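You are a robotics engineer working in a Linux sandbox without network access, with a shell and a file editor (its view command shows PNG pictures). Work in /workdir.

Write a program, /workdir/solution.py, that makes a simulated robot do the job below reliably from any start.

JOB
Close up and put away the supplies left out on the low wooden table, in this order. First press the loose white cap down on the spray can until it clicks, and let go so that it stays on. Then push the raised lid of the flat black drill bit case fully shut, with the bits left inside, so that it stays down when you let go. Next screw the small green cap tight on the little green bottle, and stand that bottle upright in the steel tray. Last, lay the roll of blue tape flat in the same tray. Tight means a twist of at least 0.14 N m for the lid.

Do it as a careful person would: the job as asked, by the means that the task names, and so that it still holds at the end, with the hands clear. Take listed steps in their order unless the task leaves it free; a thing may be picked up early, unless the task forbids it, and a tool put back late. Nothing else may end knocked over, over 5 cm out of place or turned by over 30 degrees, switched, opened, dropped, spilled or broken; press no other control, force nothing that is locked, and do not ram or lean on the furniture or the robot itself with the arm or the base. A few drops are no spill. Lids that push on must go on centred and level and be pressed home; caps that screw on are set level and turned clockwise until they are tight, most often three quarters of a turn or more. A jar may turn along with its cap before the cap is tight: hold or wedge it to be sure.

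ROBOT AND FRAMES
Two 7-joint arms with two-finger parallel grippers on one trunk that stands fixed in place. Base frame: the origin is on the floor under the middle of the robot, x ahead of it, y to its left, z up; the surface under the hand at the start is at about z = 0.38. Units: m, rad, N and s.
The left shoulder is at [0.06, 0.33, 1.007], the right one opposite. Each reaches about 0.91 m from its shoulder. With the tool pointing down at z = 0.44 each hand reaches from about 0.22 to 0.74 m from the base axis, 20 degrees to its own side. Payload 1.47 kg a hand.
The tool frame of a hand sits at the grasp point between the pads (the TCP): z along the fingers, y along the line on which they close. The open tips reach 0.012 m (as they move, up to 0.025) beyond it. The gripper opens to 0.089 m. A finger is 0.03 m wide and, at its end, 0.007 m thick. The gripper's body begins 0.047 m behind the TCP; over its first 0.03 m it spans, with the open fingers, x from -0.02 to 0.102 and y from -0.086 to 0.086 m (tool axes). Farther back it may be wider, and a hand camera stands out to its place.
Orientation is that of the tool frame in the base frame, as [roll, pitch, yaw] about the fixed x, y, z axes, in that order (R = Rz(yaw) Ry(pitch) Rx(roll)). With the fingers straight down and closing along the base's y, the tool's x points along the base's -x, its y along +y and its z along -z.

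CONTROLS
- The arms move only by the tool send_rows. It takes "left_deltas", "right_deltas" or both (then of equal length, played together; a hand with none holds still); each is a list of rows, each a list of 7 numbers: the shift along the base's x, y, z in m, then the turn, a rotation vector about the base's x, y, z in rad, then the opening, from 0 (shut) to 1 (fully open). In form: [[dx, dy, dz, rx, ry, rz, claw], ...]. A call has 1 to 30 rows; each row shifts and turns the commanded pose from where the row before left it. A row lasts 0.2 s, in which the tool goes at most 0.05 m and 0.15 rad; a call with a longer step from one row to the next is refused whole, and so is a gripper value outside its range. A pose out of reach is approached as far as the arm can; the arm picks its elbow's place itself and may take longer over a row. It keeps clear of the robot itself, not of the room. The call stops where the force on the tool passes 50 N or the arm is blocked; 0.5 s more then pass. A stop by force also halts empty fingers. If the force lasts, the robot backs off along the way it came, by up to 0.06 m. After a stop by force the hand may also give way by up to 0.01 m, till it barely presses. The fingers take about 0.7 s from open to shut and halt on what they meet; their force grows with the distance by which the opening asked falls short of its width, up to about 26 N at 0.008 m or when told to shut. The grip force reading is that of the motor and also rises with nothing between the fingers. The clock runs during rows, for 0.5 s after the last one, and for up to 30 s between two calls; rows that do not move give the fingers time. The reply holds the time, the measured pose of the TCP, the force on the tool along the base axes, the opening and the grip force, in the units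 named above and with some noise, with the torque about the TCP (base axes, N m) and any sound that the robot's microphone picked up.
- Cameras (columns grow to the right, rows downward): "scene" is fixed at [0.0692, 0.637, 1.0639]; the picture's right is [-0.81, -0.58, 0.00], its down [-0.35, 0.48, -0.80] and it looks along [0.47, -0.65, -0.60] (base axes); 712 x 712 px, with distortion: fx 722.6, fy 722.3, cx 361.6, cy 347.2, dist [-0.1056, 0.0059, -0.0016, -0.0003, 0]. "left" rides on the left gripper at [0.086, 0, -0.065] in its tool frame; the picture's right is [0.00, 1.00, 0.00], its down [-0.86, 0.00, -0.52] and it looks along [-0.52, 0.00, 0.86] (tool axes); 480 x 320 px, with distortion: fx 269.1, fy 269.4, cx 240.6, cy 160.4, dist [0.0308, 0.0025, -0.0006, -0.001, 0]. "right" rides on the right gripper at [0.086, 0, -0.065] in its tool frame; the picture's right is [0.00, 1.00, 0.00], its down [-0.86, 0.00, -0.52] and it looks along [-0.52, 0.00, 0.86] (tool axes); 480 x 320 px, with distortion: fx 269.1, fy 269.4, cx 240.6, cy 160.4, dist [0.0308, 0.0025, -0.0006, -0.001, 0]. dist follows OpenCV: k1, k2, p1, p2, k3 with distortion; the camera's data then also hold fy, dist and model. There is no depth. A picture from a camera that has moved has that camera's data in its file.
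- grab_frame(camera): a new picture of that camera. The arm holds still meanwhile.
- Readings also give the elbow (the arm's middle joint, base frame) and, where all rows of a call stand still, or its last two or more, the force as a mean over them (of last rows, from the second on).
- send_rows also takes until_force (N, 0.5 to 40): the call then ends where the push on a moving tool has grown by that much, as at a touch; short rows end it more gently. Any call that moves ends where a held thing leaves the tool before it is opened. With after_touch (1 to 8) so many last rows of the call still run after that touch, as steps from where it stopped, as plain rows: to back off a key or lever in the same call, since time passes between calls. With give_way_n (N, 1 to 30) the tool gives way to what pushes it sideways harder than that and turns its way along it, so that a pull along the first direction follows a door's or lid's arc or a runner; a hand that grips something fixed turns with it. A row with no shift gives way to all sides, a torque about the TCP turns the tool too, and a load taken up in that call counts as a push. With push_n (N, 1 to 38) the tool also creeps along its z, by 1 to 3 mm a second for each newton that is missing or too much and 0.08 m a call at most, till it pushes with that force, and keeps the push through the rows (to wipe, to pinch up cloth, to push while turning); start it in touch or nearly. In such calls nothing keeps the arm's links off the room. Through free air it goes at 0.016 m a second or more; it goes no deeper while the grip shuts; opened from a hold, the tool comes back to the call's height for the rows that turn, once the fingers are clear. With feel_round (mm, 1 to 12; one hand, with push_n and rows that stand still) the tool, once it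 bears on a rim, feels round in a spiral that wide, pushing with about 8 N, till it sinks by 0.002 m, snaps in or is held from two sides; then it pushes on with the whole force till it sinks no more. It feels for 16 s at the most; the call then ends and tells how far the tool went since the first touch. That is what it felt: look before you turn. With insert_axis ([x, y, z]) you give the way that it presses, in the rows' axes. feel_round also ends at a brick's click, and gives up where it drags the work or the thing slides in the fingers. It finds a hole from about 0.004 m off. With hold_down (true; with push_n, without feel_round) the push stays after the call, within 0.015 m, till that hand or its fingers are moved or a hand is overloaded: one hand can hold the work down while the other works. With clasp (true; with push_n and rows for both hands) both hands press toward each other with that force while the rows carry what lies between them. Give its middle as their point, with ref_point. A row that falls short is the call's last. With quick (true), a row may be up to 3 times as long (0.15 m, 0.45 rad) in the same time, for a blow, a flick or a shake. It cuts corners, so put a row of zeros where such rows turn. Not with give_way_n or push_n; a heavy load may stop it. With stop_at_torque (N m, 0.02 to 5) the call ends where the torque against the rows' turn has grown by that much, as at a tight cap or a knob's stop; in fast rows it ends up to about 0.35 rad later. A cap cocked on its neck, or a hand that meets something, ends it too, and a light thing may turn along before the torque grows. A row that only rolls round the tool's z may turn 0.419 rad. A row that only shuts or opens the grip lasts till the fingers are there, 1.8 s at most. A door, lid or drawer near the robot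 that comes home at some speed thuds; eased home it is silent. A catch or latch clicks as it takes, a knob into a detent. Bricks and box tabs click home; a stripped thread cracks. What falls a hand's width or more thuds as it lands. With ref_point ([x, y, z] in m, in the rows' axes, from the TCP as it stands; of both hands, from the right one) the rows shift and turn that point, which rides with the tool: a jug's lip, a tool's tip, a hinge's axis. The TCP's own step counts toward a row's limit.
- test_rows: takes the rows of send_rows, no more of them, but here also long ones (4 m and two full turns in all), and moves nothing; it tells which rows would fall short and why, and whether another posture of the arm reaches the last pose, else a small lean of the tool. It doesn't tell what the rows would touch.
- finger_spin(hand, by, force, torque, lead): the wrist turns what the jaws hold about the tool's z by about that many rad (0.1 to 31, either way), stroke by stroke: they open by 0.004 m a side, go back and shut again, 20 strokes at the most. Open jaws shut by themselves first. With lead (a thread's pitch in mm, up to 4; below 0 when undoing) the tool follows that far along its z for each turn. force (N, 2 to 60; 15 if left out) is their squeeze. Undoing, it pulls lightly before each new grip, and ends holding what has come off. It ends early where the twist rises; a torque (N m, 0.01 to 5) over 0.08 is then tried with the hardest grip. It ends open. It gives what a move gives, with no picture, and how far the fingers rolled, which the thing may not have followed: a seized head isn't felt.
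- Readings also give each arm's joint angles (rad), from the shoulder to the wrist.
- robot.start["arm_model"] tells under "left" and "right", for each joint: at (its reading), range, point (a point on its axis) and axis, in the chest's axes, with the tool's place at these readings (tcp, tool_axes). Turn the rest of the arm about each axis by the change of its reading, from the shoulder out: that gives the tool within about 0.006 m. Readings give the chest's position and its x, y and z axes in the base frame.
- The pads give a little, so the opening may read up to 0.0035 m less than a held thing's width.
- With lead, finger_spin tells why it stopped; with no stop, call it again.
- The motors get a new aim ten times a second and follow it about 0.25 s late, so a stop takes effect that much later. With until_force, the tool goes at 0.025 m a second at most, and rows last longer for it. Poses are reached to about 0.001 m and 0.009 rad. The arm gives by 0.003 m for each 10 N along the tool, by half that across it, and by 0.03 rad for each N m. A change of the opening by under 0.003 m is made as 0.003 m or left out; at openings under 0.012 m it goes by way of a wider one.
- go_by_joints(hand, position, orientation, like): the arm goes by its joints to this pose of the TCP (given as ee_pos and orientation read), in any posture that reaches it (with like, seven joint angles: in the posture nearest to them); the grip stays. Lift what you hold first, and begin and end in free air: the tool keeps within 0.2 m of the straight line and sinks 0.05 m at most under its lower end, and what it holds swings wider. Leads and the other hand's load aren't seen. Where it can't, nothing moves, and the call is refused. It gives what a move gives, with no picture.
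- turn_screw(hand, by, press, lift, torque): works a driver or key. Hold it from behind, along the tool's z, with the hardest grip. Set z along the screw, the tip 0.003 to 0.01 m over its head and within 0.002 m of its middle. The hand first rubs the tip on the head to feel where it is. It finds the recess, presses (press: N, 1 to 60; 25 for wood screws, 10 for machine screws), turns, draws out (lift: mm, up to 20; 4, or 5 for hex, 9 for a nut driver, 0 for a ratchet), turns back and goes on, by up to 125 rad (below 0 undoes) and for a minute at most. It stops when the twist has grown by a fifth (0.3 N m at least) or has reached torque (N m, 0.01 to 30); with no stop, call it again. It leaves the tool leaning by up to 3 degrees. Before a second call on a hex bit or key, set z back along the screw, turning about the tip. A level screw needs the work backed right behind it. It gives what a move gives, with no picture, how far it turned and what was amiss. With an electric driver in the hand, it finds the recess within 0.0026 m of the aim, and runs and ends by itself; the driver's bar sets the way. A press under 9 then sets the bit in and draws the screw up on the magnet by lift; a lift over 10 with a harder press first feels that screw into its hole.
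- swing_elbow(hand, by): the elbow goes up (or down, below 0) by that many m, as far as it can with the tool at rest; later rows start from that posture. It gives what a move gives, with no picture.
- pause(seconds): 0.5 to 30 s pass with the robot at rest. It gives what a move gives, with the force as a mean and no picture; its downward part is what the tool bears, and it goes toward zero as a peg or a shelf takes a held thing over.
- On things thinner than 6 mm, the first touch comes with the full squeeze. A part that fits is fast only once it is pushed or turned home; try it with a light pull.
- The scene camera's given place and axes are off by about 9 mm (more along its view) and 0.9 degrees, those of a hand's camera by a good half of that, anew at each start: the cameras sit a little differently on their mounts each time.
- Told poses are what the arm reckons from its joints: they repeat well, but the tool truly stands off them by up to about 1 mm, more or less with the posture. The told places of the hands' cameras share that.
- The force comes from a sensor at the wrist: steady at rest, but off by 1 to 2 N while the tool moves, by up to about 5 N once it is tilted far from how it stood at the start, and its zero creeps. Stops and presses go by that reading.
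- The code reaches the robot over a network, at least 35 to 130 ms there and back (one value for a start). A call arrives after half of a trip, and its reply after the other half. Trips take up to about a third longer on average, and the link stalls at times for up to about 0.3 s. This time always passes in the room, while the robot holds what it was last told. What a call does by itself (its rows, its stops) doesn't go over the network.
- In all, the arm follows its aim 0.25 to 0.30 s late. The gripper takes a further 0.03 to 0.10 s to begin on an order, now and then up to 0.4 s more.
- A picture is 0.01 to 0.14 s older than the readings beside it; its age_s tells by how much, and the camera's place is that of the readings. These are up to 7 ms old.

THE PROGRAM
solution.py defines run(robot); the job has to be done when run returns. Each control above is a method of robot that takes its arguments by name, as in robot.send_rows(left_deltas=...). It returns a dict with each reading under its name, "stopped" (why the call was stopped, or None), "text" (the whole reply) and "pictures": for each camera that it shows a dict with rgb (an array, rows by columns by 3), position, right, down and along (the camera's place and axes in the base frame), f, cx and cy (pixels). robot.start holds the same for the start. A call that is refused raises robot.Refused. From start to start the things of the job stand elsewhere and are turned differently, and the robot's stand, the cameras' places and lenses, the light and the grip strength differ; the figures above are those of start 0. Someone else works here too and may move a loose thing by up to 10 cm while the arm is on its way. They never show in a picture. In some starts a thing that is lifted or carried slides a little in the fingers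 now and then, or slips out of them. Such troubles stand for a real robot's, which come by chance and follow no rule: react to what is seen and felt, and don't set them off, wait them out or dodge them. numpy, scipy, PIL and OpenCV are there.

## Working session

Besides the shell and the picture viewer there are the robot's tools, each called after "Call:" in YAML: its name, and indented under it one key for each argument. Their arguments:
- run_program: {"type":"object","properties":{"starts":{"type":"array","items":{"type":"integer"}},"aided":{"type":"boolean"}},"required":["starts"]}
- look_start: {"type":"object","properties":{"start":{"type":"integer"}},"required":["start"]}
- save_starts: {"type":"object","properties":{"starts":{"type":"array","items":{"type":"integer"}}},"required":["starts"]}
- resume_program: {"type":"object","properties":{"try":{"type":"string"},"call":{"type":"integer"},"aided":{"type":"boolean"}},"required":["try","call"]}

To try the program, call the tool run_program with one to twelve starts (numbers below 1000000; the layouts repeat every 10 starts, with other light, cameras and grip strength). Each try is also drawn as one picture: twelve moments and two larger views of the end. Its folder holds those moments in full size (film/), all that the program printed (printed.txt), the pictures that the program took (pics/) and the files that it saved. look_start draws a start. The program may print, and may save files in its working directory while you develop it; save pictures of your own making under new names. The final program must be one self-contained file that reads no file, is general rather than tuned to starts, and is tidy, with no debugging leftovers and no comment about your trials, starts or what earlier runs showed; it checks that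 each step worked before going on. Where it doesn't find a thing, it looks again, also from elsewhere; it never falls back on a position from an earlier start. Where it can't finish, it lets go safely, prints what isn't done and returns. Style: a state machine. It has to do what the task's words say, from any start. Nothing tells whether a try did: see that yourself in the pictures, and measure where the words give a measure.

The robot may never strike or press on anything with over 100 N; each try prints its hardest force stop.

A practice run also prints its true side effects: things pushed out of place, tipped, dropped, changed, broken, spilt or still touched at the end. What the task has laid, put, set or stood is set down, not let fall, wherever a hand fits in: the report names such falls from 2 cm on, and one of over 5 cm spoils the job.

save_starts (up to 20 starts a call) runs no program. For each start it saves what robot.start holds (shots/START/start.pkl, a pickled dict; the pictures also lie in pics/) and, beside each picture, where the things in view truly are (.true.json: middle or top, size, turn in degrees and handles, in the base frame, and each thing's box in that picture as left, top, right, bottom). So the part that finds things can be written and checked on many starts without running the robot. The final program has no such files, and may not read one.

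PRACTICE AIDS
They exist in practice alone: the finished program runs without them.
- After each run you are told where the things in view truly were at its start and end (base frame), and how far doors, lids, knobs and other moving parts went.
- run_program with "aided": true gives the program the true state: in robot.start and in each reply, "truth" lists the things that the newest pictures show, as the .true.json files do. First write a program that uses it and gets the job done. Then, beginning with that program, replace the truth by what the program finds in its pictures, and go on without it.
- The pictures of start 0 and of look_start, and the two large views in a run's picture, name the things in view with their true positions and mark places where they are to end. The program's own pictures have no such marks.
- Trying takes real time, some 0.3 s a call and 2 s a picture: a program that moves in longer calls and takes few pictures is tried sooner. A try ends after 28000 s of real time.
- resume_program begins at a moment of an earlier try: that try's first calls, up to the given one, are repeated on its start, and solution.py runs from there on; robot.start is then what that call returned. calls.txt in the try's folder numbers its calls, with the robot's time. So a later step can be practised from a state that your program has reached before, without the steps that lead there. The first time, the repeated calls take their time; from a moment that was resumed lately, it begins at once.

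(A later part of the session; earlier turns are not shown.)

```bash
cd /workdir/dev; sed -n 222,410p parts/d_job.py
```

```text
            arm.straighten()
            views.append(self.sight.look(arm))
        self.sight.find_wall(views)
        self.room.parking = {arm.side: self.parking(arm) for arm in self.arms}
        for arm in self.arms:
            out = OUTWARD[arm.side]
            views.append(self.overlook(arm, (0.42 + out * 0.03, out * (0.08 + aside / 4)), 1.9 - aside, -0.3))
            views.append(self.overlook(arm, (0.52 + out * 0.03, out * (0.12 - aside / 4)), 3.6 - aside, -0.1))
            if self.travel(arm, [arm.home]):
                arm.straighten()
            self.park(arm)
        self.sight.survey(views)

    def search(self, name, arm):
        """Looks for a thing from higher up, from one side after another."""
        start, views = arm.aim, []
        for ahead, turn in ((0.0, 0.0), (0.09, 0.0), (0.03, 1.2), (0.03, -1.2), (-0.08, 0.0)):
            if self.travel(arm, [moved(start, ahead * heading(start[3]), up=0.72 - start[2], yaw=turn)]):
                views.append(self.sight.look(arm))
                if self.sight.find(name, views, anywhere=True):
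                    return
        raise Setback(f'the {name} is not to be seen')

    def close_in(self, arm, name, poses, force=3.5):
        """Feels its way through poses toward a thing. Returns whether the way was free and the thing stayed put."""
        start = self.things[name].at
        for pose in poses:
            touched = arm.feel(moved(pose, self.things[name].at - start), force=force)
            if touched or not self.sight.confirm(name, self.sight.look(arm)):
                return False
        return True

    # -------------------------------------------------- taking and setting down

    def placings(self, arm, load, points, hover):
        """Paths, at every yaw, on which a load is set on one of these points."""
        poses = load.pose_at(np.atleast_2d(points)[:, None], yaws_of(arm.side)).reshape(-1, 5)
        return descent(poses, hover, hover / 2, 0.015, 0.0)

    def take(self, name, onward, arms=None, tilts=TILTS):
        """Picks a thing up. `onward` gives the options for delivering a given load with a given arm."""
        def plan():
            options = []
            for arm, tilt in itertools.product(arms or self.arms, tilts):
                load = grasp_of(name, tilt)
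                paths = self.placings(arm, load, self.things[name].at, 0.07)
                extra, _, delivery = onward(arm, load)[0]
                extra += (4 * tilt if HEIGHT[name] < 0.03 else 0.0) + 0.06 * np.abs(paths[:, 0, 3] - delivery[0, 3])
                extra += self.room.cost(arm.side, paths[:, -1:], load.width, [name]) / 2
                grasps = self.options(arm, paths, min(load.width + 0.024, FULL), [name], extra)
                cost, _, grasp = grasps[0]
                if np.isfinite(cost):
                    lifted = moved(grasp[-1], up=delivery[0, 2] - grasp[-1, 2])
                    trail, _ = arm.trail(arm.joints, [arm.aim, *grasp, lifted, *delivery], self.room, gap=0.02)
                    print('      grasp', arm.side, tilt, 'cost %.2f' % cost, 'yaws', grasp[0, 3].round(2), delivery[0, 3].round(2), None if trail is None else (np.abs(trail[:, 5]).min().round(2), trail[-1].round(1)))  #DEV
                    options += [(cost + (4.0 if trail is None else max(abs(trail[-1, 4]) - 1.0, 0.0)), arm, path) for cost, _, path in grasps]
            return options

        for _ in range(3):
            for arm in arms or self.arms:
                if arm.width < FULL and self.hold is None or arm is self.left:
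                    arm.width = FULL
            arm, path = self.approach(name, plan)
            load = grasp_of(name, path[-1, 4])
            arm.width = min(load.width + 0.024, FULL)
            if self.close_in(arm, name, path[1::2]):
                arm.settle(load.pose_at(self.things[name].at, path[-1, 3]))
                width = arm.grip(0.0)
                if -0.2 * load.width - 0.002 < width - load.width < 0.008 and self.lift(arm, replace(load, width=width)):
                    return arm
                arm.grip(load.width + 0.024)
            arm.go(moved(arm.aim, up=path[0, 2] - arm.aim[2]))
        raise Setback(f'the {name} cannot be gripped')

    def lift(self, arm, load):
        """Lifts what the fingers have shut on. Returns whether it came along; else it is back on the table."""
        thing, grasp = self.things.pop(load.name), arm.aim
        arm.load = replace(load, foot=(thing.at - arm.pose[:3]) @ arm.axes * [1, 0, 1], closed=thing.closed)
        self.sight.look(arm, resting=True)
        arm.go(moved(grasp, up=0.025))
        self.sight.look(arm)
        if arm.foot[2] - thing.at[2] > 0.017:
            return True
        arm.feel(grasp, force=3.0)
        self.things[load.name] = thing
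        return False

    def lower(self, arm, point, yaw, clearance, base=None):
        """Lowers the load on a point, which may lie on another thing. Returns whether something bore it."""
        arm.settle(arm.load.pose_at(point + clearance * UP, yaw))
        view = self.sight.look(arm)
        if base:
            was = self.things[base].at
            if not self.sight.confirm(base, view):
                return False
            point = point + self.things[base].at - was
        arm.settle(arm.load.pose_at(point + clearance * UP, yaw))
        touched = arm.feel(arm.load.pose_at(point - 0.012 * UP, yaw), force=3.0)
        if abs(arm.foot[2] - point[2]) > 0.003:
            self.sight.look(arm)
        print('    lowered', touched, 'height %.1f' % (1000 * (arm.foot[2] - point[2])))  #DEV
        return touched

    def set_down(self, arm, path, opening, base=None):
        """Sets the load down at the end of a path, lets go and draws back. Returns whether it came down there."""
        load = arm.load
        point = path[-1, :3] + tool_axes(path[-1]) @ load.foot
        point[2] = TABLE + (TRAY_FLOOR[2] if base else 0.0)
        touched = self.lower(arm, point, path[-1, 3], 0.03, base)
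        tips = spheres_at(arm.side, arm.pose, load.width)[0][:, 2].min() - 0.004
        if not touched or min(arm.foot[2], tips) - point[2] > 0.005:
            arm.go(moved(arm.aim, up=max(0.0, path[0, 2] - arm.aim[2])))
            return False
        self.things[load.name] = Thing(load.name, np.append(arm.foot[:2], point[2]), closed=load.closed)
        arm.grip(load.width + opening)
        arm.go(moved(arm.aim, up=0.07))
        arm.grip(FULL)
        return True

    def table_options(self, arm, load, spots):
        return self.options(arm, self.placings(arm, load, spots, 0.03), load.width + 0.012, load=load)

    def set_on_table(self, arm, spots):
        name = arm.load.name
        for _ in range(3):
            _, path = self.travel_to_best(self.table_options(arm, arm.load, spots), f'place for the {name}')
            if self.set_down(arm, path, 0.012):
                if not self.sight.find(name, [self.sight.look(arm)]):
                    raise Setback(f'the {name} does not stand where it was put')
                return
        raise Setback(f'the {name} cannot be set down')

    def shift(self, name, spots):
        """Moves a thing to one of these places on the table."""
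        self.set_on_table(self.take(name, lambda arm, load: self.table_options(arm, load, spots)), spots)

    def free_spots(self, name, near, count=4):
        spots = self.room.spots(0.02)
        roomy = np.minimum(self.room.free_radius(spots, [name]) - RADIUS[name], 0.04)
        return spots[np.argsort(apart(spots, near) - 8 * roomy)[:count]]

    # -------------------------------------------------- states

    def survey(self):
        self.look_round()
        if ONLY_SURVEY: return State.END  #DEV
        return self.next_step()

    def can_options(self, arm, load):
        paths = self.placings(arm, load, self.things[CAN].at + CAP_SEAT[CAN] * UP, 0.06)
        return self.options(arm, paths, FULL, [CAN], load=load)

    def fetch_white_cap(self):
        self.take(WHITE_CAP, self.can_options)
        return State.FIT_WHITE_CAP

    def put_on(self, arm, body, plan, clearance, settle):
        """Lowers the cap in hand till it sits on its can or bottle; `settle` helps it if it stays too high."""
        name = arm.load.name
        for _ in range(3):
            _, path = self.approach(body, plan)
            seat = TABLE + CAP_SEAT[body]
            if self.lower(arm, np.append(self.things[body].at[:2], seat), path[0, 3], clearance, body):
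                if settle(arm.foot[2] - seat):
                    return
            arm.go(moved(arm.aim, up=max(0.0, path[0, 2] - arm.aim[2])))
        raise Setback(f'the {name} does not come down on the {body}')

    def fit_white_cap(self):
        arm = next(arm for arm in self.arms if arm.load)
        self.put_on(arm, CAN, lambda: self.can_options(arm, arm.load), 0.04, lambda height: abs(height) < 0.009)
        self.clicked = self.press(arm, 17.0, 0.014)
        arm.grip(FULL)
        self.things[CAN].closed = True
        arm.go(moved(arm.aim, up=0.07))
        if not self.sight.find(CAN, [self.sight.look(arm)]) or not self.things[CAN].closed:
            self.clicked = False
            raise Setback('the white cap did not stay on the can')
        return self.next_step()

    def press(self, arm, force, depth):
        """Presses down by steps till it snaps or the force is reached, and eases off. Returns whether it snapped."""
        rest, start = arm.read('contact_force')[2], arm.aim[2]
        while not self.link.snapped and start - arm.aim[2] < depth and arm.read('contact_force')[2] - rest < force:
            arm.nudge(up=-0.002)
        snapped = self.link.snapped
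        arm.nudge(up=max(arm.pose[2] - arm.aim[2], 0.0), rows=2)
        return snapped
```

```bash
cd /workdir/dev; cat parts/b_camera.py parts/b_shapes.py
```

```text
# ---------------------------------------------------------------- cameras

EDGE, FINE, COARSE = 0.03, 0.7, 2.0
TINTS = np.float32([[1 / 3, 1 / 3, 1 / 3], [-0.5, 1, -0.5], [-1, 0, 1]])


class View:
    """A hand camera's picture. `mount` says how far that camera truly sits from its told place.

    `tints` holds brightness, greenness and blueness, `edges` the doubled direction of each edge,
    and `clear` the pixels that the fingers leave free.
    """

    def __init__(self, picture, mount, fingers, load=None):
        self.lens = np.array([[picture['f'], 0, picture['cx']], [0, picture['fy'], picture['cy']], [0, 0, 1]])
        self.told = np.array(picture['position']), np.array([picture[k] for k in ('right', 'down', 'along')]).T
        self.mount, self.sway, self.load = mount, np.zeros(6), load
        rgb, inside = (cv2.undistort(image.astype(np.float32), self.lens, np.array(picture['dist']))
                       for image in (picture['rgb'], np.ones(picture['rgb'].shape[:2])))
        self.rgb = rgb  #DEV
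        self.tints = np.log(cv2.GaussianBlur(rgb, (0, 0), 0.7) + 12) @ TINTS.T
        self.clear = cv2.erode(np.float32(inside > 0.99), np.ones((5, 5)), borderValue=0)
        for corners in fingers:
            self.hide(self.clear, corners, 0.0)
        gx, gy = (cv2.Sobel(self.tints, -1, *order, scale=1 / 8) for order in ((1, 0), (0, 1)))
        edges = np.stack([gx * gx - gy * gy, 2 * gx * gy], -1).sum(2) / ((gx * gx + gy * gy).sum(2)[..., None] + EDGE ** 2)
        self.edges = {blur: cv2.GaussianBlur(edges, (0, 0), blur) for blur in (FINE, COARSE)}

    @property
    def eye(self):
        return self.told[0] + self.told[1] @ (self.mount + self.sway)[:3]

    @property
    def axes(self):
        return self.told[1] @ Rotation.from_rotvec((self.mount + self.sway)[3:]).as_matrix()

    def project(self, points):
        scaled = (points - self.eye.astype(points.dtype)) @ (self.axes @ self.lens.T).astype(points.dtype)
        return np.float32(scaled[..., :2] / np.maximum(scaled[..., 2:], 0.01))

    def hide(self, mask, corners, value):
        """Marks what a convex body with these corners covers."""
        corners = corners[(corners - self.eye) @ self.axes[:, 2] > 0.01]
        if len(corners):
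            hull = cv2.convexHull(np.int32(self.project(corners)))
            cv2.fillConvexPoly(mask, hull, value)
            cv2.polylines(mask, [hull], True, value, 4)

    def shift_on_table(self, points):
        """How the points seen on the table move (x, y) with each of the six errors of the camera's place."""
        rays = points - self.eye
        moves = np.concatenate([np.broadcast_to(self.axes.T, (len(rays), 3, 3)), np.cross(self.axes.T, rays[:, None])], 1)
        return np.swapaxes(moves - moves[..., 2:] * (rays / rays[:, 2:])[:, None], 1, 2)[:, :2]


def sample(image, pixels):
    """The picture's values at pixels (an array of any shape); zero outside it."""
    flat = pixels.reshape(-1, 2)
    rows = np.pad(flat, ((0, 1024 - len(flat) % 1024), (0, 0))).reshape(-1, 1024, 2)
    values = cv2.remap(image, rows, None, cv2.INTER_LINEAR)
    return values.reshape(-1, *image.shape[2:])[:len(flat)].reshape(pixels.shape[:-1] + image.shape[2:])


def table_map(step):
    """Points on the plane of the table top, all over the arms' reach."""
    x, y = np.meshgrid(np.arange(0.1, 0.9, step), np.arange(-0.7, 0.7, step))
    return np.stack([x, y, np.full_like(x, TABLE)], -1).astype(np.float32)


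def wall_line(views):
    """The heading and the distance of the wall: it looks bluer than the table that stands against it."""
    offsets, best = np.arange(0.35, 0.95, 0.003), (0.0, None)
    for yaw in np.arange(-1.4, 1.4, 0.01):
        points = np.float32(grid(offsets, np.linspace(-0.6, 0.6, 61), [TABLE]) @ turned(yaw).T).reshape(len(offsets), -1, 3)
        fit = 0.0
        for view in views:
            pixels = view.project(points)
            blue, clear = sample(view.tints, pixels)[..., 2], sample(view.clear, pixels)
            step = 2 * (blue[5:-3] - blue[3:-5]) + blue[8:] - blue[:-8]
            fit = fit + np.sum(np.tanh(step / 0.4) * clear[8:] * clear[:-8], 1)
        best = max(best, (fit.max(), (yaw, offsets[fit.argmax() + 4] + WALL_GAP)), key=lambda item: item[0])
    print('    wall', best)  #DEV
    return best[1] if best[0] > 8 * len(views) else None


def grain_matches(views, wall, reach):
    """Patches of the table top that two views both show: (views, place, shift, how sharply it is told)."""
    step, half = 0.00125, 14
    points, maps = table_map(step), []
    for view in views:
        pixels = view.project(points)
        grey = sample(view.tints, pixels)[..., 0]
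        detail = cv2.GaussianBlur(grey, (0, 0), 1.0) - cv2.GaussianBlur(grey, (0, 0), 3.5)
        detail /= np.sqrt(cv2.GaussianBlur(detail ** 2, (0, 0), 4.0) + 0.01 ** 2)
        usable = (sample(view.clear, pixels) > 0.9) & (apart(points, view.eye) < 1.3 * (view.eye[2] - TABLE))
        usable &= np.abs(points @ heading(wall[0]) - wall[1] + TABLE_DEPTH / 2) < TABLE_DEPTH / 2 + 0.01
        maps.append((detail, cv2.erode(np.uint8(usable), np.ones((2 * half + 7,) * 2), borderValue=0)))
    matches, wide = [], half + reach
    for (a, (first, in_first)), (b, (second, in_second)) in itertools.combinations(enumerate(maps), 2):
        for i, j in wide + 20 * np.argwhere((in_first & in_second)[wide:-wide:20, wide:-wide:20]):
            fit = cv2.matchTemplate(second[i - wide:i + wide, j - wide:j + wide],
                                    first[i - half:i + half, j - half:j + half], cv2.TM_CCOEFF_NORMED)
            row, column = np.unravel_index(fit[1:-1, 1:-1].argmax(), (2 * reach - 1,) * 2)
            top = fit[row:row + 3, column:column + 3]
            cross = (top[0, 2] + top[2, 0] - top[0, 0] - top[2, 2]) / 4
            bend = [[-np.diff(top[1], 2)[0], cross], [cross, -np.diff(top[:, 1], 2)[0]]]
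            if top[1, 1] > 0.6 and top.argmax() == 4 and np.linalg.det(bend) > 0:
                fine = np.linalg.solve(bend, [top[1, 2] - top[1, 0], top[2, 1] - top[0, 1]]) / 2
                shift = step * (np.array([column, row]) + 1 - reach + np.clip(fine, -1, 1))
                matches.append((a, b, points[i, j], shift, np.linalg.cholesky(bend).T / (step * np.sqrt(1.05 - top[1, 1]))))
    return [np.array(column) for column in zip(*matches)]


def calibrate(views, wall):
    """Corrects the cameras' mounts so that the grain of the table top falls together in all views."""
    count = len(views)
    shared = np.kron([[a.mount is b.mount for b in views] for a in views], np.diag([0.003 ** 2] * 3 + [0.006 ** 2] * 3))
    spread = shared + np.kron(np.eye(count), np.diag([0.0004 ** 2] * 3 + [0.0006 ** 2] * 3))
    for reach, scales in ((16, (12, 8, 5, 3, 2, 1, 1)), (5, (2, 1, 0.5, 0.5)), (3, (0.5, 0.5))):
        matches = grain_matches(views, wall, reach)
        if not matches:
            return
        first, second, places, shifts, sharpness = matches
        slopes = np.zeros((len(places), 2, count, 6))
        for k, view in enumerate(views):
            slopes[:, :, k] = (1.0 * (first == k) - (second == k))[:, None, None] * view.shift_on_table(places)
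        slopes = sharpness @ slopes.reshape(len(places), 2, -1)
        errors = np.concatenate([view.mount + view.sway for view in views])
        wanted = (sharpness @ shifts[..., None])[..., 0] + slopes @ errors
        for scale in scales:
            weights = 1 / (1 + np.sum((wanted - slopes @ errors) ** 2, 1) / scale ** 2) ** 2
            weighed = (slopes * weights[:, None, None]).reshape(-1, 6 * count).T / scale ** 2
            errors = np.linalg.solve(weighed @ slopes.reshape(-1, 6 * count) + np.linalg.inv(spread), weighed @ wanted.ravel())
        print('    calibrate', len(places), 'good %.0f' % weights.sum(), 'median %.2f' % np.median(np.linalg.norm(wanted - slopes @ errors, axis=1)))  #DEV
        for view, mount, error in zip(views, (shared @ np.linalg.solve(spread, errors)).reshape(-1, 6), errors.reshape(-1, 6)):
            view.mount[:], view.sway = mount, error - mount


def finger_corners(position, axes, width):
    """The corners of two boxes round each finger, in the base frame."""
    tip, pad = tip_length(width), width / 2
    boxes = [grid([-0.017, 0.017], [pad - 0.002, pad + 0.011], [tip + 0.002, tip - 0.06]),
             grid([-0.02, 0.02], [pad - 0.002, pad + 0.03], [tip - 0.032, tip - 0.07])]
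    return [position + (box * [1, side, 1]) @ axes.T for box in boxes for side in (-1, 1)]


# ---------------------------------------------------------------- shapes

# A paint says how a surface differs from wood in brightness, greenness and blueness.
PLAIN, DARK, LIGHT, GREEN, BLUE = np.float32([[0, 0, 0], [-1, 0, 0], [0.5, 0, 0], [0, 1, 0], [0, 0, 1]])
RING = heading(np.arange(32) * np.pi / 16)
CEILING = 2.0


def lathe(paint, *rings):
    return np.concatenate([radius * RING + height * UP for radius, height in rings]), paint


def slab(paint, x, y, corner, *heights):
    rim = corner * RING + np.sign(RING + 0.01 * np.roll(RING, -8, 0)) * [x - corner, y - corner, 0]
    return np.concatenate([rim + height * UP for height in heights]), paint


def white_cap_shape(_, foot=0.0):
    top = (0.0293, foot + 0.051)
    return [lathe(PLAIN, (0.0328, foot), (0.0317, foot + 0.048), top), lathe(PLAIN, top)]


def green_cap_shape(_, foot=0.0):
    return [lathe(GREEN, (0.0136, foot), (0.0136, foot + 0.0155)), lathe(GREEN, (0.0136, foot + 0.0155))]


def tape_shape(_):
    return [lathe(BLUE, (0.031, 0.0), (0.031, 0.019)), lathe(BLUE, (0.031, 0.019)), lathe(BLUE, (0.0183, 0.019))]


def can_shape(can):
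    body = [lathe(PLAIN, (0.032, 0.0), (0.032, 0.133)), lathe(BLUE, (0.032, 0.133), (0.032, 0.147))]
    dome = [lathe(PLAIN, (0.032, 0.147), (0.0125, 0.166)), lathe(PLAIN, (0.013, 0.167)),
            lathe(PLAIN, (0.008, 0.167), (0.008, 0.177))]
    return body + (white_cap_shape(can, 0.147) if can.closed else dome)


def bottle_shape(bottle):
    body = [lathe(GREEN, (0.021, 0.0), (0.021, 0.0285)), lathe(DARK / 2, (0.021, 0.0285), (0.021, 0.0755)),
            lathe(GREEN, (0.021, 0.0755), (0.021, 0.086), (0.012, 0.11)), lathe(GREEN, (0.0135, 0.1115))]
    neck = [lathe(GREEN, (0.0105, 0.1115), (0.0105, 0.128)), lathe(GREEN + DARK, (0.0095, 0.128))]
    return body + (green_cap_shape(bottle, 0.1155) if bottle.closed else neck)


def case_shape(case):
    x, y, z = CASE_SIZE
    hinge = np.array([x, 0, z])
    lid, _ = slab(DARK, x - 0.001, y - 0.001, 0.002, z, z + 0.005)
    lid = hinge + Rotation.from_euler('y', case.lid).apply(lid - hinge)
    return [slab(DARK, x - 0.001, y - 0.001, 0.002, 0.0, z), (lid, DARK)]


def tray_shape(_):
    return [slab(LIGHT, 0.0805, 0.0555, 0.0215, 0.0235), slab(DARK / 2, 0.0775, 0.0525, 0.0185, 0.0235)]


SHAPES = {CAN: can_shape, BOTTLE: bottle_shape, CASE: case_shape, TRAY: tray_shape, TAPE: tape_shape,
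          GREEN_CAP: green_cap_shape, WHITE_CAP: white_cap_shape}


def parts_of(thing):
    """The thing as convex parts (corners, paint) in the base frame, from the bottom up."""
    turn = Rotation.align_vectors(thing.axis, UP)[0].as_matrix() @ turned(thing.yaw) * [1, thing.squeeze, 1]
    return [(thing.at + corners @ turn.T, paint) for corners, paint in SHAPES[thing.name](thing)]


def outline(view, parts, count):
    """About so many points on the edges that these parts show in a view: places, normals, steps in paint, spacing."""
    hulls = []
    for corners, _ in parts:
        pixels = view.project(corners)
        order = cv2.convexHull(pixels, returnPoints=False)[:, 0]
        order = np.append(order, order[0])
        sides = np.diff(pixels[order], axis=0)
        way = np.append(0.0, np.cumsum(np.linalg.norm(sides, axis=1)))
        hulls.append((corners[order], pixels[order[:-1]], unit(sides[:, ::-1] * [1, -1]), way))
    spacing, rows = 0.6 * sum(way[-1] for *_, way in hulls) / count + 1e-3, []
    for k, (corners, _, normals, way) in enumerate(hulls):
        at = np.arange(spacing / 2, way[-1], spacing)
        rows.append(np.column_stack([*(np.interp(at, way, column) for column in corners.T),
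                                     normals[np.searchsorted(way, at) - 1], np.full(len(at), k)]))
    rows = np.concatenate(rows)
    points, normals, own = rows[:, :3], rows[:, 3:5], rows[:, 5].astype(int)
    pixels, beyond = view.project(points), np.zeros((len(rows), 3))
    shown = np.ones(len(rows), bool)
    for k, (_, corners, sides, _) in enumerate(hulls):
        on, past = ((p @ sides.T - np.sum(corners * sides, 1)).max(1) for p in (pixels, pixels + 2 * normals))
        shown &= (own >= k) | (on > 0.5)
        beyond[(own != k) & (past < 0)] = parts[k][1]
    steps = np.array([paint for _, paint in parts])[own] - beyond
    return np.float32(points[shown]), np.float32(normals[shown]), np.float32(steps[shown]), spacing


class Matcher:
    """Fits the shape of one thing to the edges in some views, leaving out what other things hide."""

    def __init__(self, views, others, held=False):
        self.views, self.depths = views, []
        parts = sorted((corners for other in others for corners, _ in parts_of(other)), key=lambda c: c[:, 2].max())
        for view in views:
            depth = np.full_like(view.clear, CEILING)
            for corners in parts:
                view.hide(depth, corners, CEILING - corners[:, 2].max() - 0.01)
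            for corners, _ in parts_of(view.load) if view.load and not held else ():
                view.hide(depth, corners, 0.0)
            self.depths.append(depth * view.clear)

    def fits(self, thing, shifts, blur, count):
        """For each view: how much of the shifted thing's outline is borne out, how much could be, and its spacing."""
        parts, shifts = parts_of(thing), np.float32(shifts)[:, None]
        for view, depth in zip(self.views, self.depths):
            points, normals, steps, spacing = outline(view, parts, count)
            pixels = view.project(points + shifts)
            shown = sample(depth, pixels) + points[:, 2] > CEILING
            if shown.any():
                x, y = normals.T
                edges = sample(view.edges[blur], pixels)
                fits = edges[..., 0] * (x * x - y * y) + edges[..., 1] * 2 * x * y
                painted, weights = steps.any(1), np.linalg.norm(steps, axis=1)
                inner, outer = (sample(view.tints, pixels[:, painted] + side * (1 + blur) * normals[painted]) for side in (-1, 1))
                fits[:, painted] += weights[painted] * np.tanh(np.einsum('spc,pc->sp', inner - outer, unit(steps[painted])) / 0.4)
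                yield np.sum(fits * shown, 1), shown @ (1 + weights), spacing

    def scores(self, thing, shifts, blur, count):
        """How well the thing fits (at most 1) when shifted by each of these."""
        fit, most = np.zeros(len(shifts)), 0.2 * count * np.sqrt(len(self.views))
        for borne_out, shown, _ in self.fits(thing, shifts, blur, count):
            fit, most = fit + borne_out, most + shown
        return fit / most

    def guesses(self, variants, places, step, count):
        """The best few of these variants of a thing, each at its own one of these places."""
        rows, tiles = [np.zeros((0, 5))], np.floor(places[:, :2] / (24 * step)) @ [1, 1000]
        for variant, tile in itertools.product(range(len(variants)), np.unique(tiles)):
            near = places[tiles == tile]
            scores = self.scores(replace(variants[variant], at=near.mean(0)), near - near.mean(0), COARSE, 40)
            rows.append(np.column_stack([scores, near, np.full(len(near), variant)]))
        rows, found = np.concatenate(rows), []
        while len(rows) and len(found) < count:
            best = rows[rows[:, 0].argmax()]
            found.append(replace(variants[int(best[4])], at=best[1:4]))
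            rows = rows[(apart(rows[:, 1:], best[1:]) > 1.5 * step) | (np.abs(rows[:, 4] - best[4]) > 1)]
        return found

    def refined(self, thing, freedom, blurs=(3.0, 2.0, 1.5, 1.0, 0.8, 0.8)):
        """Draws the thing onto the nearest edges. Each row of `freedom` is a likely shift and turn of it."""
        done, offsets = np.zeros(len(freedom)), np.arange(-9, 9.1, 0.5, dtype=np.float32)
        for blur in blurs:
            parts, square, pull = parts_of(thing), np.eye(len(freedom)), -done
            for view, depth in zip(self.views, self.depths):
                points, normals, steps, _ = outline(view, parts, 160)
                pixels = view.project(points)
                line = pixels[:, None] + offsets[:, None] * normals[:, None]
                tints = sample(view.tints, line)
                fall = tints[:, :-2] - tints[:, 2:]
                size = np.linalg.norm(fall, axis=-1)
                peaks = (size >= np.roll(size, 1, 1)) & (size > np.roll(size, -1, 1))
                peaks &= sample(depth, line[:, 1:-1]) + points[:, 2:] > CEILING
                agrees = np.einsum('ptc,pc->pt', unit(fall), steps)
                likely = peaks * size ** 2 / (size ** 2 + 4 * EDGE ** 2) * np.exp(agrees - offsets[1:-1] ** 2 / (2 * blur ** 2))
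                likely /= likely.sum(1, keepdims=True) + 0.1
                moves = 0.01 * (freedom[:, None, :3] + np.cross(freedom[:, None, 3:], points - thing.at))
                slopes = np.sum((view.project(points + moves) - view.project(np.float64(points))) * normals, -1) / 0.01
                square = square + 0.2 * (slopes * likely.sum(1)) @ slopes.T
                pull = pull + 0.2 * slopes @ (likely @ offsets[1:-1])
            change = 1.3 * np.linalg.solve(square, pull)
            done, (shift, turn) = done + change, np.split(change @ freedom, 2)
            thing = replace(thing, at=thing.at + shift, yaw=thing.yaw + turn[2], axis=Rotation.from_rotvec(turn).apply(thing.axis))
        return thing

    def score(self, thing):
        return self.scores(thing, np.zeros((1, 3)), FINE, 160)[0]

    def evidence(self, thing):
        """The length of edge that speaks for the thing, less what speaks against it."""
        return sum(spacing * (fit[0] - 0.35 * most[0]) for fit, most, spacing in self.fits(thing, np.zeros((1, 3)), FINE, 240))
```

```bash
cd /workdir/dev; cat parts/c_motion.py
```

```text
# ---------------------------------------------------------------- room and reach

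def hand_spheres(width):
    """The hand as spheres [x, y, z, radius] in its tool frame."""
    tip, pad = tip_length(width), width / 2
    half = [(x, pad + 0.0035, tip - z, 0.004) for x in (-0.011, 0, 0.011) for z in (0.004, 0.013, 0.022)]
    half += [(x, pad + 0.007, tip - z, 0.008) for x in (-0.007, 0.007) for z in (0.034, 0.047)]
    knuckle = 0.043 + 0.35 * width
    half += [(0, (pad + knuckle) / 2, tip - 0.056, 0.014), (0, knuckle, tip - 0.064, 0.015),
             (0, 0.036, -0.068, 0.023), (0, 0.022, -0.098, 0.036), (-0.039, 0.005, -0.093, 0.019)]
    middle = [(0, 0, -0.069, 0.023), (-0.039, 0, -0.108, 0.021), (0.095, 0, -0.078, 0.028),
              (0.06, 0, -0.105, 0.014)] + [(0, 0, -z, 0.048) for z in (0.14, 0.18, 0.22, 0.26)]
    half = np.array(half)
    return np.concatenate([half, half * [1, -1, 1, 1], middle])


def wrist_centre(side, poses):
    along = tool_axes(poses)[..., 2]
    on_axis = poses[..., :3] - 0.247 * along
    inward = SHOULDER[side] - on_axis
    return on_axis + 0.076 * unit(inward - along * np.sum(inward * along, -1, keepdims=True))


def spheres_at(side, poses, width, load=None):
    """Middles and radii of the spheres that make up hand, load and wrist in these poses."""
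    hand = np.concatenate([hand_spheres(width), load.spheres()]) if load else hand_spheres(width)
    wrist = wrist_centre(side, poses)
    bulge = wrist + 0.05 * heading(bearing(side, wrist) + OUTWARD[side] * np.pi / 2)
    points = poses[..., None, :3] + hand[:, :3] @ np.swapaxes(tool_axes(poses), -1, -2)
    return np.concatenate([points, np.stack([wrist, bulge], -2)], -2), np.append(hand[:, 3], [0.055, 0.05])


def bearing(side, points):
    """The heading from a shoulder to these points."""
    way = np.asarray(points)[..., :3] - SHOULDER[side]
    return np.arctan2(way[..., 1], way[..., 0])


def raised(side, x, y, tilt=0.0):
    """Poses high over the table, with the hand's camera turned toward the robot's middle."""
    point = np.stack(np.broadcast_arrays(x, y, 0.76 if tilt else 0.78), -1)
    return pose_of(point, bearing(side, point) + OUTWARD[side] * 0.55, tilt)


def reach_cost(side, poses):
    """Grows as the arm nears its full stretch; infinite beyond it or beyond the wrist's turn."""
    spare = 0.642 - np.linalg.norm(wrist_centre(side, poses) - SHOULDER[side], axis=-1)
    twist = OUTWARD[side] * (poses[..., 3] - bearing(side, poses))
    cost = 0.012 / (np.clip(spare, 0, 0.07) + 0.006) + 0.8 * np.clip(-twist, 0, None)
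    return np.where((spare > 0) & (twist > -0.65) & (twist < 6.0), cost, np.inf)


@dataclass
class Block:
    """An upright box with rounded corners; with a wall thickness, only its sides."""
    middle: np.ndarray
    half: tuple
    yaw: float = 0.0
    corner: float = 0.0
    wall: float = 0.0

    def distance(self, points):
        q = np.abs((points - self.middle) @ turned(self.yaw)) - self.half
        x, y, z = q[..., 0] + self.corner, q[..., 1] + self.corner, q[..., 2]
        side = np.hypot(np.maximum(x, 0), np.maximum(y, 0)) + np.minimum(np.maximum(x, y), 0) - self.corner
        if self.wall:
            side = np.abs(side + self.wall / 2) - self.wall / 2
        return np.hypot(np.maximum(side, 0), np.maximum(z, 0)) + np.minimum(np.maximum(side, z), 0)


def post(at, radius, height):
    return Block(at + UP * height / 2, (radius, radius, height / 2), corner=radius)


def blocks_of(thing):
    name, at = thing.name, thing.at
    if name == TRAY:
        x, y, z = TRAY_RIM
        return [Block(at + UP * z / 2, (x, y, z / 2), thing.yaw, 0.02, x - TRAY_FLOOR[0])]
    if name == CASE:
        x, y, z = CASE_SIZE
        swing = -np.cos(thing.lid) * heading(thing.yaw) + np.sin(thing.lid) * UP
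        hinge = at + x * heading(thing.yaw) + z * UP
        lid = [Block(hinge + swing * part, (0.007, y, 0.007), thing.yaw) for part in (0.015, 0.035, 0.055)]
        return [Block(at + UP * 0.013, (x, y, 0.013), thing.yaw)] + (lid if thing.lid > 0.2 else [])
    if name == BOTTLE:
        return [post(at, RADIUS[name], 0.095), post(at, RADIUS[GREEN_CAP], 0.134 if thing.closed else HEIGHT[name])]
    return [post(at, RADIUS[name], CAP_SEAT[CAN] + HEIGHT[WHITE_CAP] if thing.closed else HEIGHT[name])]


@dataclass
class Load:
    """A thing in a hand: the middle of its foot in the tool frame, and the tilt that keeps it upright."""
    name: str
    width: float
    foot: np.ndarray
    level: float
    closed: bool = False

    def held(self, arm):
        """The thing as that arm now holds it."""
        axis = arm.axes @ tool_axes(pose_of(UP, 0.0, self.level))[2]
        squeeze = self.width / (2 * RADIUS[WHITE_CAP]) if self.name == WHITE_CAP else 1.0
        return Thing(self.name, arm.pose[:3] + arm.axes @ self.foot, arm.pose[3], axis, closed=self.closed, squeeze=squeeze)

    def spheres(self):
        rim = (RADIUS[self.name] - 0.003) * heading(np.arange(12) * np.pi / 6)
        levels = np.linspace(0.003, min(HEIGHT[self.name], 0.09) - 0.003, 3)
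        points = np.concatenate([rim + UP * level for level in levels] + [[UP * levels[0]]])
        points = self.foot + points @ tool_axes(pose_of(UP, 0.0, self.level))
        return np.column_stack([points, np.full(len(points), 0.003)])

    def pose_at(self, point, yaw):
        """The hand's pose in which the thing stands upright on this point."""
        pose = pose_of(point, yaw, self.level)
        return moved(pose, -tool_axes(pose) @ self.foot)


def grasp_of(name, tilt):
    """How a thing comes to lie in a hand that takes it from above with this tilt."""
    height, depth = GRASP[name]
    width = 2 * NECK if name == BOTTLE else 2 * RADIUS[name]
    floor, corner = (COLLAR, 0.008) if name == BOTTLE else (0.0, 0.015)
    height = max(height, floor + 0.003 + (tip_length(width) - depth) * np.cos(tilt) + corner * abs(np.sin(tilt)))
    return Load(name, width, depth * UP - height * tool_axes(pose_of(UP, 0.0, tilt))[2], tilt)


class Room:
    """What is known to stand where, and how far a hand would keep from it."""

    def __init__(self):
        self.things = {}
        self.wall = None
        self.bolts = []
        self.footprints = []
        self.parking = {}

    def blocks(self, skip=()):
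        found = [Block(np.array([0.0, 0.0, 0.71]), (0.15, 0.46, 0.03))]
        if self.wall:
            yaw, offset = self.wall
            found.append(Block(heading(yaw) * (offset + 0.5), (0.5, 3.0, 3.0), yaw))
        for name, thing in self.things.items():
            if name not in skip:
                found += blocks_of(thing)
        if TRAY in self.things:
            tray = self.things[TRAY]
            found += [post(tray.at + turned(tray.yaw) @ bolt, 0.011, 0.02) for bolt in self.bolts]
        return found

    def gaps(self, side, poses, width, skip=(), load=None, more=()):
        """For each pose, the gap that hand, wrist and load leave to each block."""
        points, radii = spheres_at(side, poses, width, load)
        skip = (*skip, load.name) if load else skip
        return np.stack([(block.distance(points) - radii).min(-1) for block in [*self.blocks(skip), *more]], -1)

    def cost(self, side, paths, width, skip=(), load=None):
        """How cramped each path (an array of poses) is; infinite where it cannot be taken."""
        cost = reach_cost(side, paths).max(-1)
        able = np.isfinite(cost)
        parked = [post(pose[:3] - 0.025 * heading(pose[3]) - 0.17 * UP, 0.095, 0.5)
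                  for other, pose in self.parking.items() if other not in (side, *skip)]
        gaps = self.gaps(side, paths[able], width, skip, load, parked).min(-2)
        cramp = 0.02 / (np.clip(gaps, 0, 0.06) + 0.002) - 0.02 / 0.062
        cost[able] += np.where(gaps > 0.0005, cramp, np.inf).sum(-1)
        return cost

    def spots(self, spacing):
        """Places that are surely on the table: they lie between places where things have stood."""
        hull = cv2.convexHull(np.array(self.footprints, np.float32)[:, :2] * 1000)
        low, high = hull.min((0, 1)) / 1000, hull.max((0, 1)) / 1000
        places = grid(np.arange(low[0], high[0], spacing), np.arange(low[1], high[1], spacing), [TABLE])
        return places[[cv2.pointPolygonTest(hull, (x * 1000, y * 1000), False) >= 0 for x, y, _ in places]]

    def free_radius(self, places, skip=()):
        """How far the nearest thing is from each place on the table."""
        blocks = [Block(b.middle, b.half, b.yaw, b.corner) for b in self.blocks(skip)]
        return np.min([block.distance(places + UP * 0.01) for block in blocks], 0)

    def over_tray(self, places, margin=0.0):
        tray = self.things[TRAY]
        return (np.abs((places - tray.at) @ turned(tray.yaw))[..., :2] < np.subtract(TRAY_FLOOR[:2], margin)).all(-1)

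    def in_tray(self, name):
        return bool(self.over_tray(self.things[name].at, RADIUS[name] - 0.006))


def sampled(path, spacing=0.02):
    """Poses all along the straight legs of a path."""
    poses = [path[0]]
    for a, b in zip(path, path[1:]):
        steps = int(max(np.linalg.norm((b - a)[:3]), 0.12 * np.abs(b - a)[3:].max()) / spacing) + 1
        poses += list(np.linspace(a, b, steps + 1)[1:])
    return np.array(poses)


# ---------------------------------------------------------------- arms

LINK_RADIUS = 0.052


class Link:
    """The robot, with its latest readings."""

    def __init__(self, robot):
        self.robot = robot
        self.reply = robot.start

    def call(self, control, **arguments):
        try:
            self.reply = getattr(self.robot, control)(**arguments)
        except self.robot.Refused as refusal:
            raise Setback(f'{control} was refused: {refusal}') from refusal
        trace(self, control, arguments)  #DEV
        return self.reply

    @property
    def snapped(self):
        """Whether the last call was heard to snap something home."""
        return any(word in self.reply['text'] for word in ('snap', 'click'))

    def fits(self, rows):
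        """Whether the arms could follow these rows (by side) from where they are."""
        length = max(map(len, rows.values()))
        deltas = {f'{side}_deltas': own + [[0.0] * 6 + own[-1][6:]] * (length - len(own)) for side, own in rows.items()}
        try:
            text = self.robot.test_rows(**deltas)['text']
        except self.robot.Refused as refusal:
            print('      test refused', refusal)  #DEV
            return False
        if 'fall short' in text: print('      test:', text[:170].replace('\n', ' | '))  #DEV
        return 'fall short' not in text


def link_gap(own, others):
    return np.linalg.norm(own[..., None, :] - others, axis=-1).min((-1, -2)) - 2 * LINK_RADIUS


class Chain:
    """An arm's joints. Like the robot, it follows a path with the least motion of the joints."""

    def __init__(self, side, model, chest):
        self.side = side
        self.rest, self.limits = np.array(model['at']), np.array(model['range']).T
        self.points, self.axes = np.add(model['point'], chest), unit(np.array(model['axis']))
        self.tcp, self.tool = np.add(model['tcp'], chest), np.array(model['tool_axes']).T

    def forward(self, joints):
        """The TCP, the tool's axes, and a point on each joint's axis with its direction."""
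        turn, shift, points, axes = np.eye(3), np.zeros(3), [], []
        turns = Rotation.from_rotvec((joints - self.rest)[:, None] * self.axes).as_matrix()
        for point, axis, own in zip(self.points, self.axes, turns):
            points.append(turn @ point + shift)
            axes.append(turn @ axis)
            shift, turn = shift + turn @ (point - own @ point), turn @ own
        return turn @ self.tcp + shift, turn @ self.tool, np.array(points), np.array(axes)

    def links(self, joints):
        """Middles of the spheres that make up the arm; its elbow and its wrist bulge outward."""
        tcp, tool, points, axes = self.forward(joints)
        line = np.linspace(points[4] - axes[4] * ((points[4] - points[3]) @ axes[4]), points[4], 5)
        bulges = np.concatenate([np.outer([0.07, 0.06, 0.06, 0.04], axes[3]), np.outer([0.035, 0.06], axes[5])])
        outer = np.concatenate([points[3:4], line]) + OUTWARD[self.side] * bulges
        return np.concatenate([points[2:4], line, outer, tcp - np.outer([0.247, 0.17], tool[:, 2])])

    def swung(self, joints, pose, third):
        """The joints at the same pose with the elbow swung round till the third joint reads so."""
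        joints = joints.copy()
        for value in np.repeat(np.linspace(joints[2], third, 5), 4):
            joints[2] = value
            joints += np.clip(self.step(joints, pose, np.arange(7) != 2), -0.3, 0.3)
        return joints

    def straight(self, pose):
        """The joints at a raised pose with the elbow up and the wrist unwound."""
        out, ahead = OUTWARD[self.side], bearing(self.side, pose)
        return self.swung(np.array([-out * ahead - 0.3, 0.3, 0.5, 2.4, -0.1, 0.7, out * (pose[3] - ahead) - 3.0]), pose, 0.5)

    def margins(self, joints):
        return np.minimum(joints - self.limits[0], self.limits[1] - joints)

    def step(self, joints, pose, free=np.ones(7)):
        """The least change of the free joints that brings the tool toward a pose."""
        tcp, tool, points, axes = self.forward(joints)
        error = np.append(pose[:3] - tcp, 0.3 * Rotation.from_matrix(tool_axes(pose) @ tool.T).as_rotvec())
        jacobian = free[:, None] * np.hstack([np.cross(axes, tcp - points), 0.3 * axes])
        return jacobian @ np.linalg.solve(jacobian.T @ jacobian + 1e-4 * np.eye(6), error)

    def follow(self, joints, poses, margin):
        """The joints at each pose of a path; None if one of them comes too near its end."""
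        needed, trail = np.minimum(margin, self.margins(joints) - 0.02), [joints]
        for pose in poses:
            trail.append(trail[-1] + self.step(trail[-1], pose))
            if (self.margins(trail[-1]) < needed).any() or np.abs(trail[-1] - trail[-2]).max() > 0.6:
                return None
        return np.array(trail)


class Arm:
    """One arm. Rows count from the pose last commanded, so that pose is kept as `aim`."""

    def __init__(self, link, side):
        self.link, self.side = link, side
        self.width = FULL
        self.load = None
        self.aim, self.aim_axes = np.zeros(5), None
        self.chain = Chain(side, link.reply['arm_model'][side], link.reply['chest position'])
        self.aim_at_reading()
        self.home = raised(side, 0.42, self.pose[1], -0.2)

    def read(self, name):
        return np.array(self.link.reply[f'{self.side}_{name}'], float)

    @property
    def axes(self):
        return Rotation.from_euler('xyz', self.read('orientation')).as_matrix()

    @property
    def joints(self):
        return self.read('joint angles')

    @property
    def pose(self):
        axes = self.axes
        yaw = self.aim[3] + wrap(np.arctan2(-axes[0, 1], axes[1, 1]) - self.aim[3])
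        return pose_of(self.read('ee_pos'), yaw, np.arctan2(axes[:, 2] @ heading(yaw), -axes[2, 2]))

    @property
    def span(self):
        """The opening that the fingers have, or are about to have."""
        return self.load.width if self.load else self.width

    @property
    def foot(self):
        """Where the middle of the load's foot is."""
        return self.load.held(self).at

    def aim_at_reading(self):
        self.aim, self.aim_axes = self.pose, self.axes

    def gap_to(self, other, poses):
        """How far this hand would be from the other hand in each of these poses."""
        points, radii = spheres_at(self.side, poses, self.span, self.load)
        others, other_radii = (part[:-2] for part in spheres_at(other.side, other.pose, other.read('opening')))
        return (np.linalg.norm(points[..., None, :] - others, axis=-1) - radii[:, None] - other_radii).min((-1, -2))

    def trail(self, joints, path, room, margin=0.08, gap=0.015):
        """The joints and links along a path, if the joints have room and the links keep clear of everything."""
        trail = self.chain.follow(joints, sampled(path, 0.01), margin)
        if trail is None:
            return None, None
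        links = np.array([self.chain.links(joints) for joints in trail[::3]])
        gaps = np.array([block.distance(links[:, :-2]).min(-1) - LINK_RADIUS for block in room.blocks()])
        return (trail, links) if (gaps.min(1) > np.minimum(gap, gaps[:, 0] - 0.003)).all() else (None, None)

    def take_up(self, pose, joints):
        """From close by, takes up a pose in the posture that these joints give."""
        if np.abs(joints - self.joints).max() > 0.2:
            print('    take up', self.joints, joints)  #DEV
            self.link.call('go_by_joints', hand=self.side, position=pose[:3].tolist(), like=joints.tolist(),
                           orientation=Rotation.from_matrix(tool_axes(pose)).as_euler('xyz').tolist())
            self.aim = pose
            self.aim_at_reading()
        self.go(pose)

    def straighten(self):
        self.take_up(self.home, self.chain.straight(self.home))

    def swing(self, third):
        pose = self.aim
        for value in np.linspace(self.joints[2], third, 3)[1:]:
            self.take_up(pose, self.chain.swung(self.joints, pose, value))

    def steps(self, path, step, turn):
        """A path cut into one pose for each row."""
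        poses = [self.aim]
        for goal in path:
            change = goal - poses[-1]
            count = int(max(np.linalg.norm(change[:3]) / step, np.hypot(*change[3:]) / turn)) + 1
            poses += list(np.linspace(poses[-1], goal, count + 1)[1:])
        return np.array(poses[1:])

    def rows(self, poses):
        shifts = np.diff(poses[:, :3], axis=0, prepend=[self.aim[:3]])
        axes = np.concatenate([[self.aim_axes], tool_axes(poses)])
        spins = Rotation.from_matrix(axes[1:] @ np.swapaxes(axes[:-1], 1, 2)).as_rotvec()
        return np.column_stack([shifts, spins, np.full(len(poses), self.width / FULL)]).tolist()

    def trial_rows(self, path):
        return self.rows(self.steps(path, 0.3, 1.2))

    def send(self, poses, **options):
        """Plays one row for each pose. Returns whether one of the options' stops ended them early."""
        for first in range(0, len(poses), 24):
            part = poses[first:first + 24]
            reply = self.link.call('send_rows', **{f'{self.side}_deltas': self.rows(part)}, **options)
            fell_short = 'out of reach' in reply['text']
            if reply['stopped'] and "row's line" in reply['stopped']:
                line = sampled([self.aim, *part], 0.0002)
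                self.aim = line[np.argmin(np.linalg.norm(line[:, :3] - self.read('ee_pos'), axis=1))]
                self.aim_axes = tool_axes(self.aim)
            elif reply['stopped'] or fell_short:
                self.aim_at_reading()
            else:
                self.aim, self.aim_axes = part[-1], tool_axes(part[-1])
            if self.load and self.read('opening') < 0.6 * self.load.width:
                name, self.load = self.load.name, None
                raise Setback(f'the {name} slipped from the fingers')
            if fell_short or reply['stopped'] and (not options or 'blocked' in reply['stopped']):
                raise Setback(f'the {self.side} arm did not get through: {reply["stopped"] or "out of reach"}')
            if reply['stopped']:
                return True
        return False

    def go(self, *path):
        """Moves along the legs of a path, coming to rest at each corner."""
        for goal in path:
            if np.abs(goal - self.aim).max() > 0.0002:
                self.send(self.steps([goal], 0.025 if self.load else 0.04, 0.115))

    def settle(self, goal):
        """Goes to a pose in free air and makes up for what the arm is off by."""
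        self.go(goal)
        if np.linalg.norm((goal - self.pose)[:3]) > 0.0015:
            self.aim = self.aim + 0.7 * (self.pose - self.aim) * [1, 1, 1, 0, 0]
            self.go(goal)

    def feel(self, *path, force=3.5):
        """Moves slowly along a path. Returns whether something was touched on the way."""
        return self.send(self.steps(path, 0.005, 0.1), until_force=force)

    def nudge(self, up=0.0, yaw=0.0, rows=1, **options):
        """Changes the commanded pose, whatever holds the tool back from it."""
        return self.send(np.linspace(self.aim, moved(self.aim, up=up, yaw=yaw), rows + 1)[1:], **options)

    def grip(self, width):
        self.load, self.width = None, float(min(width, FULL))
        self.nudge()
        return float(self.read('opening'))
```

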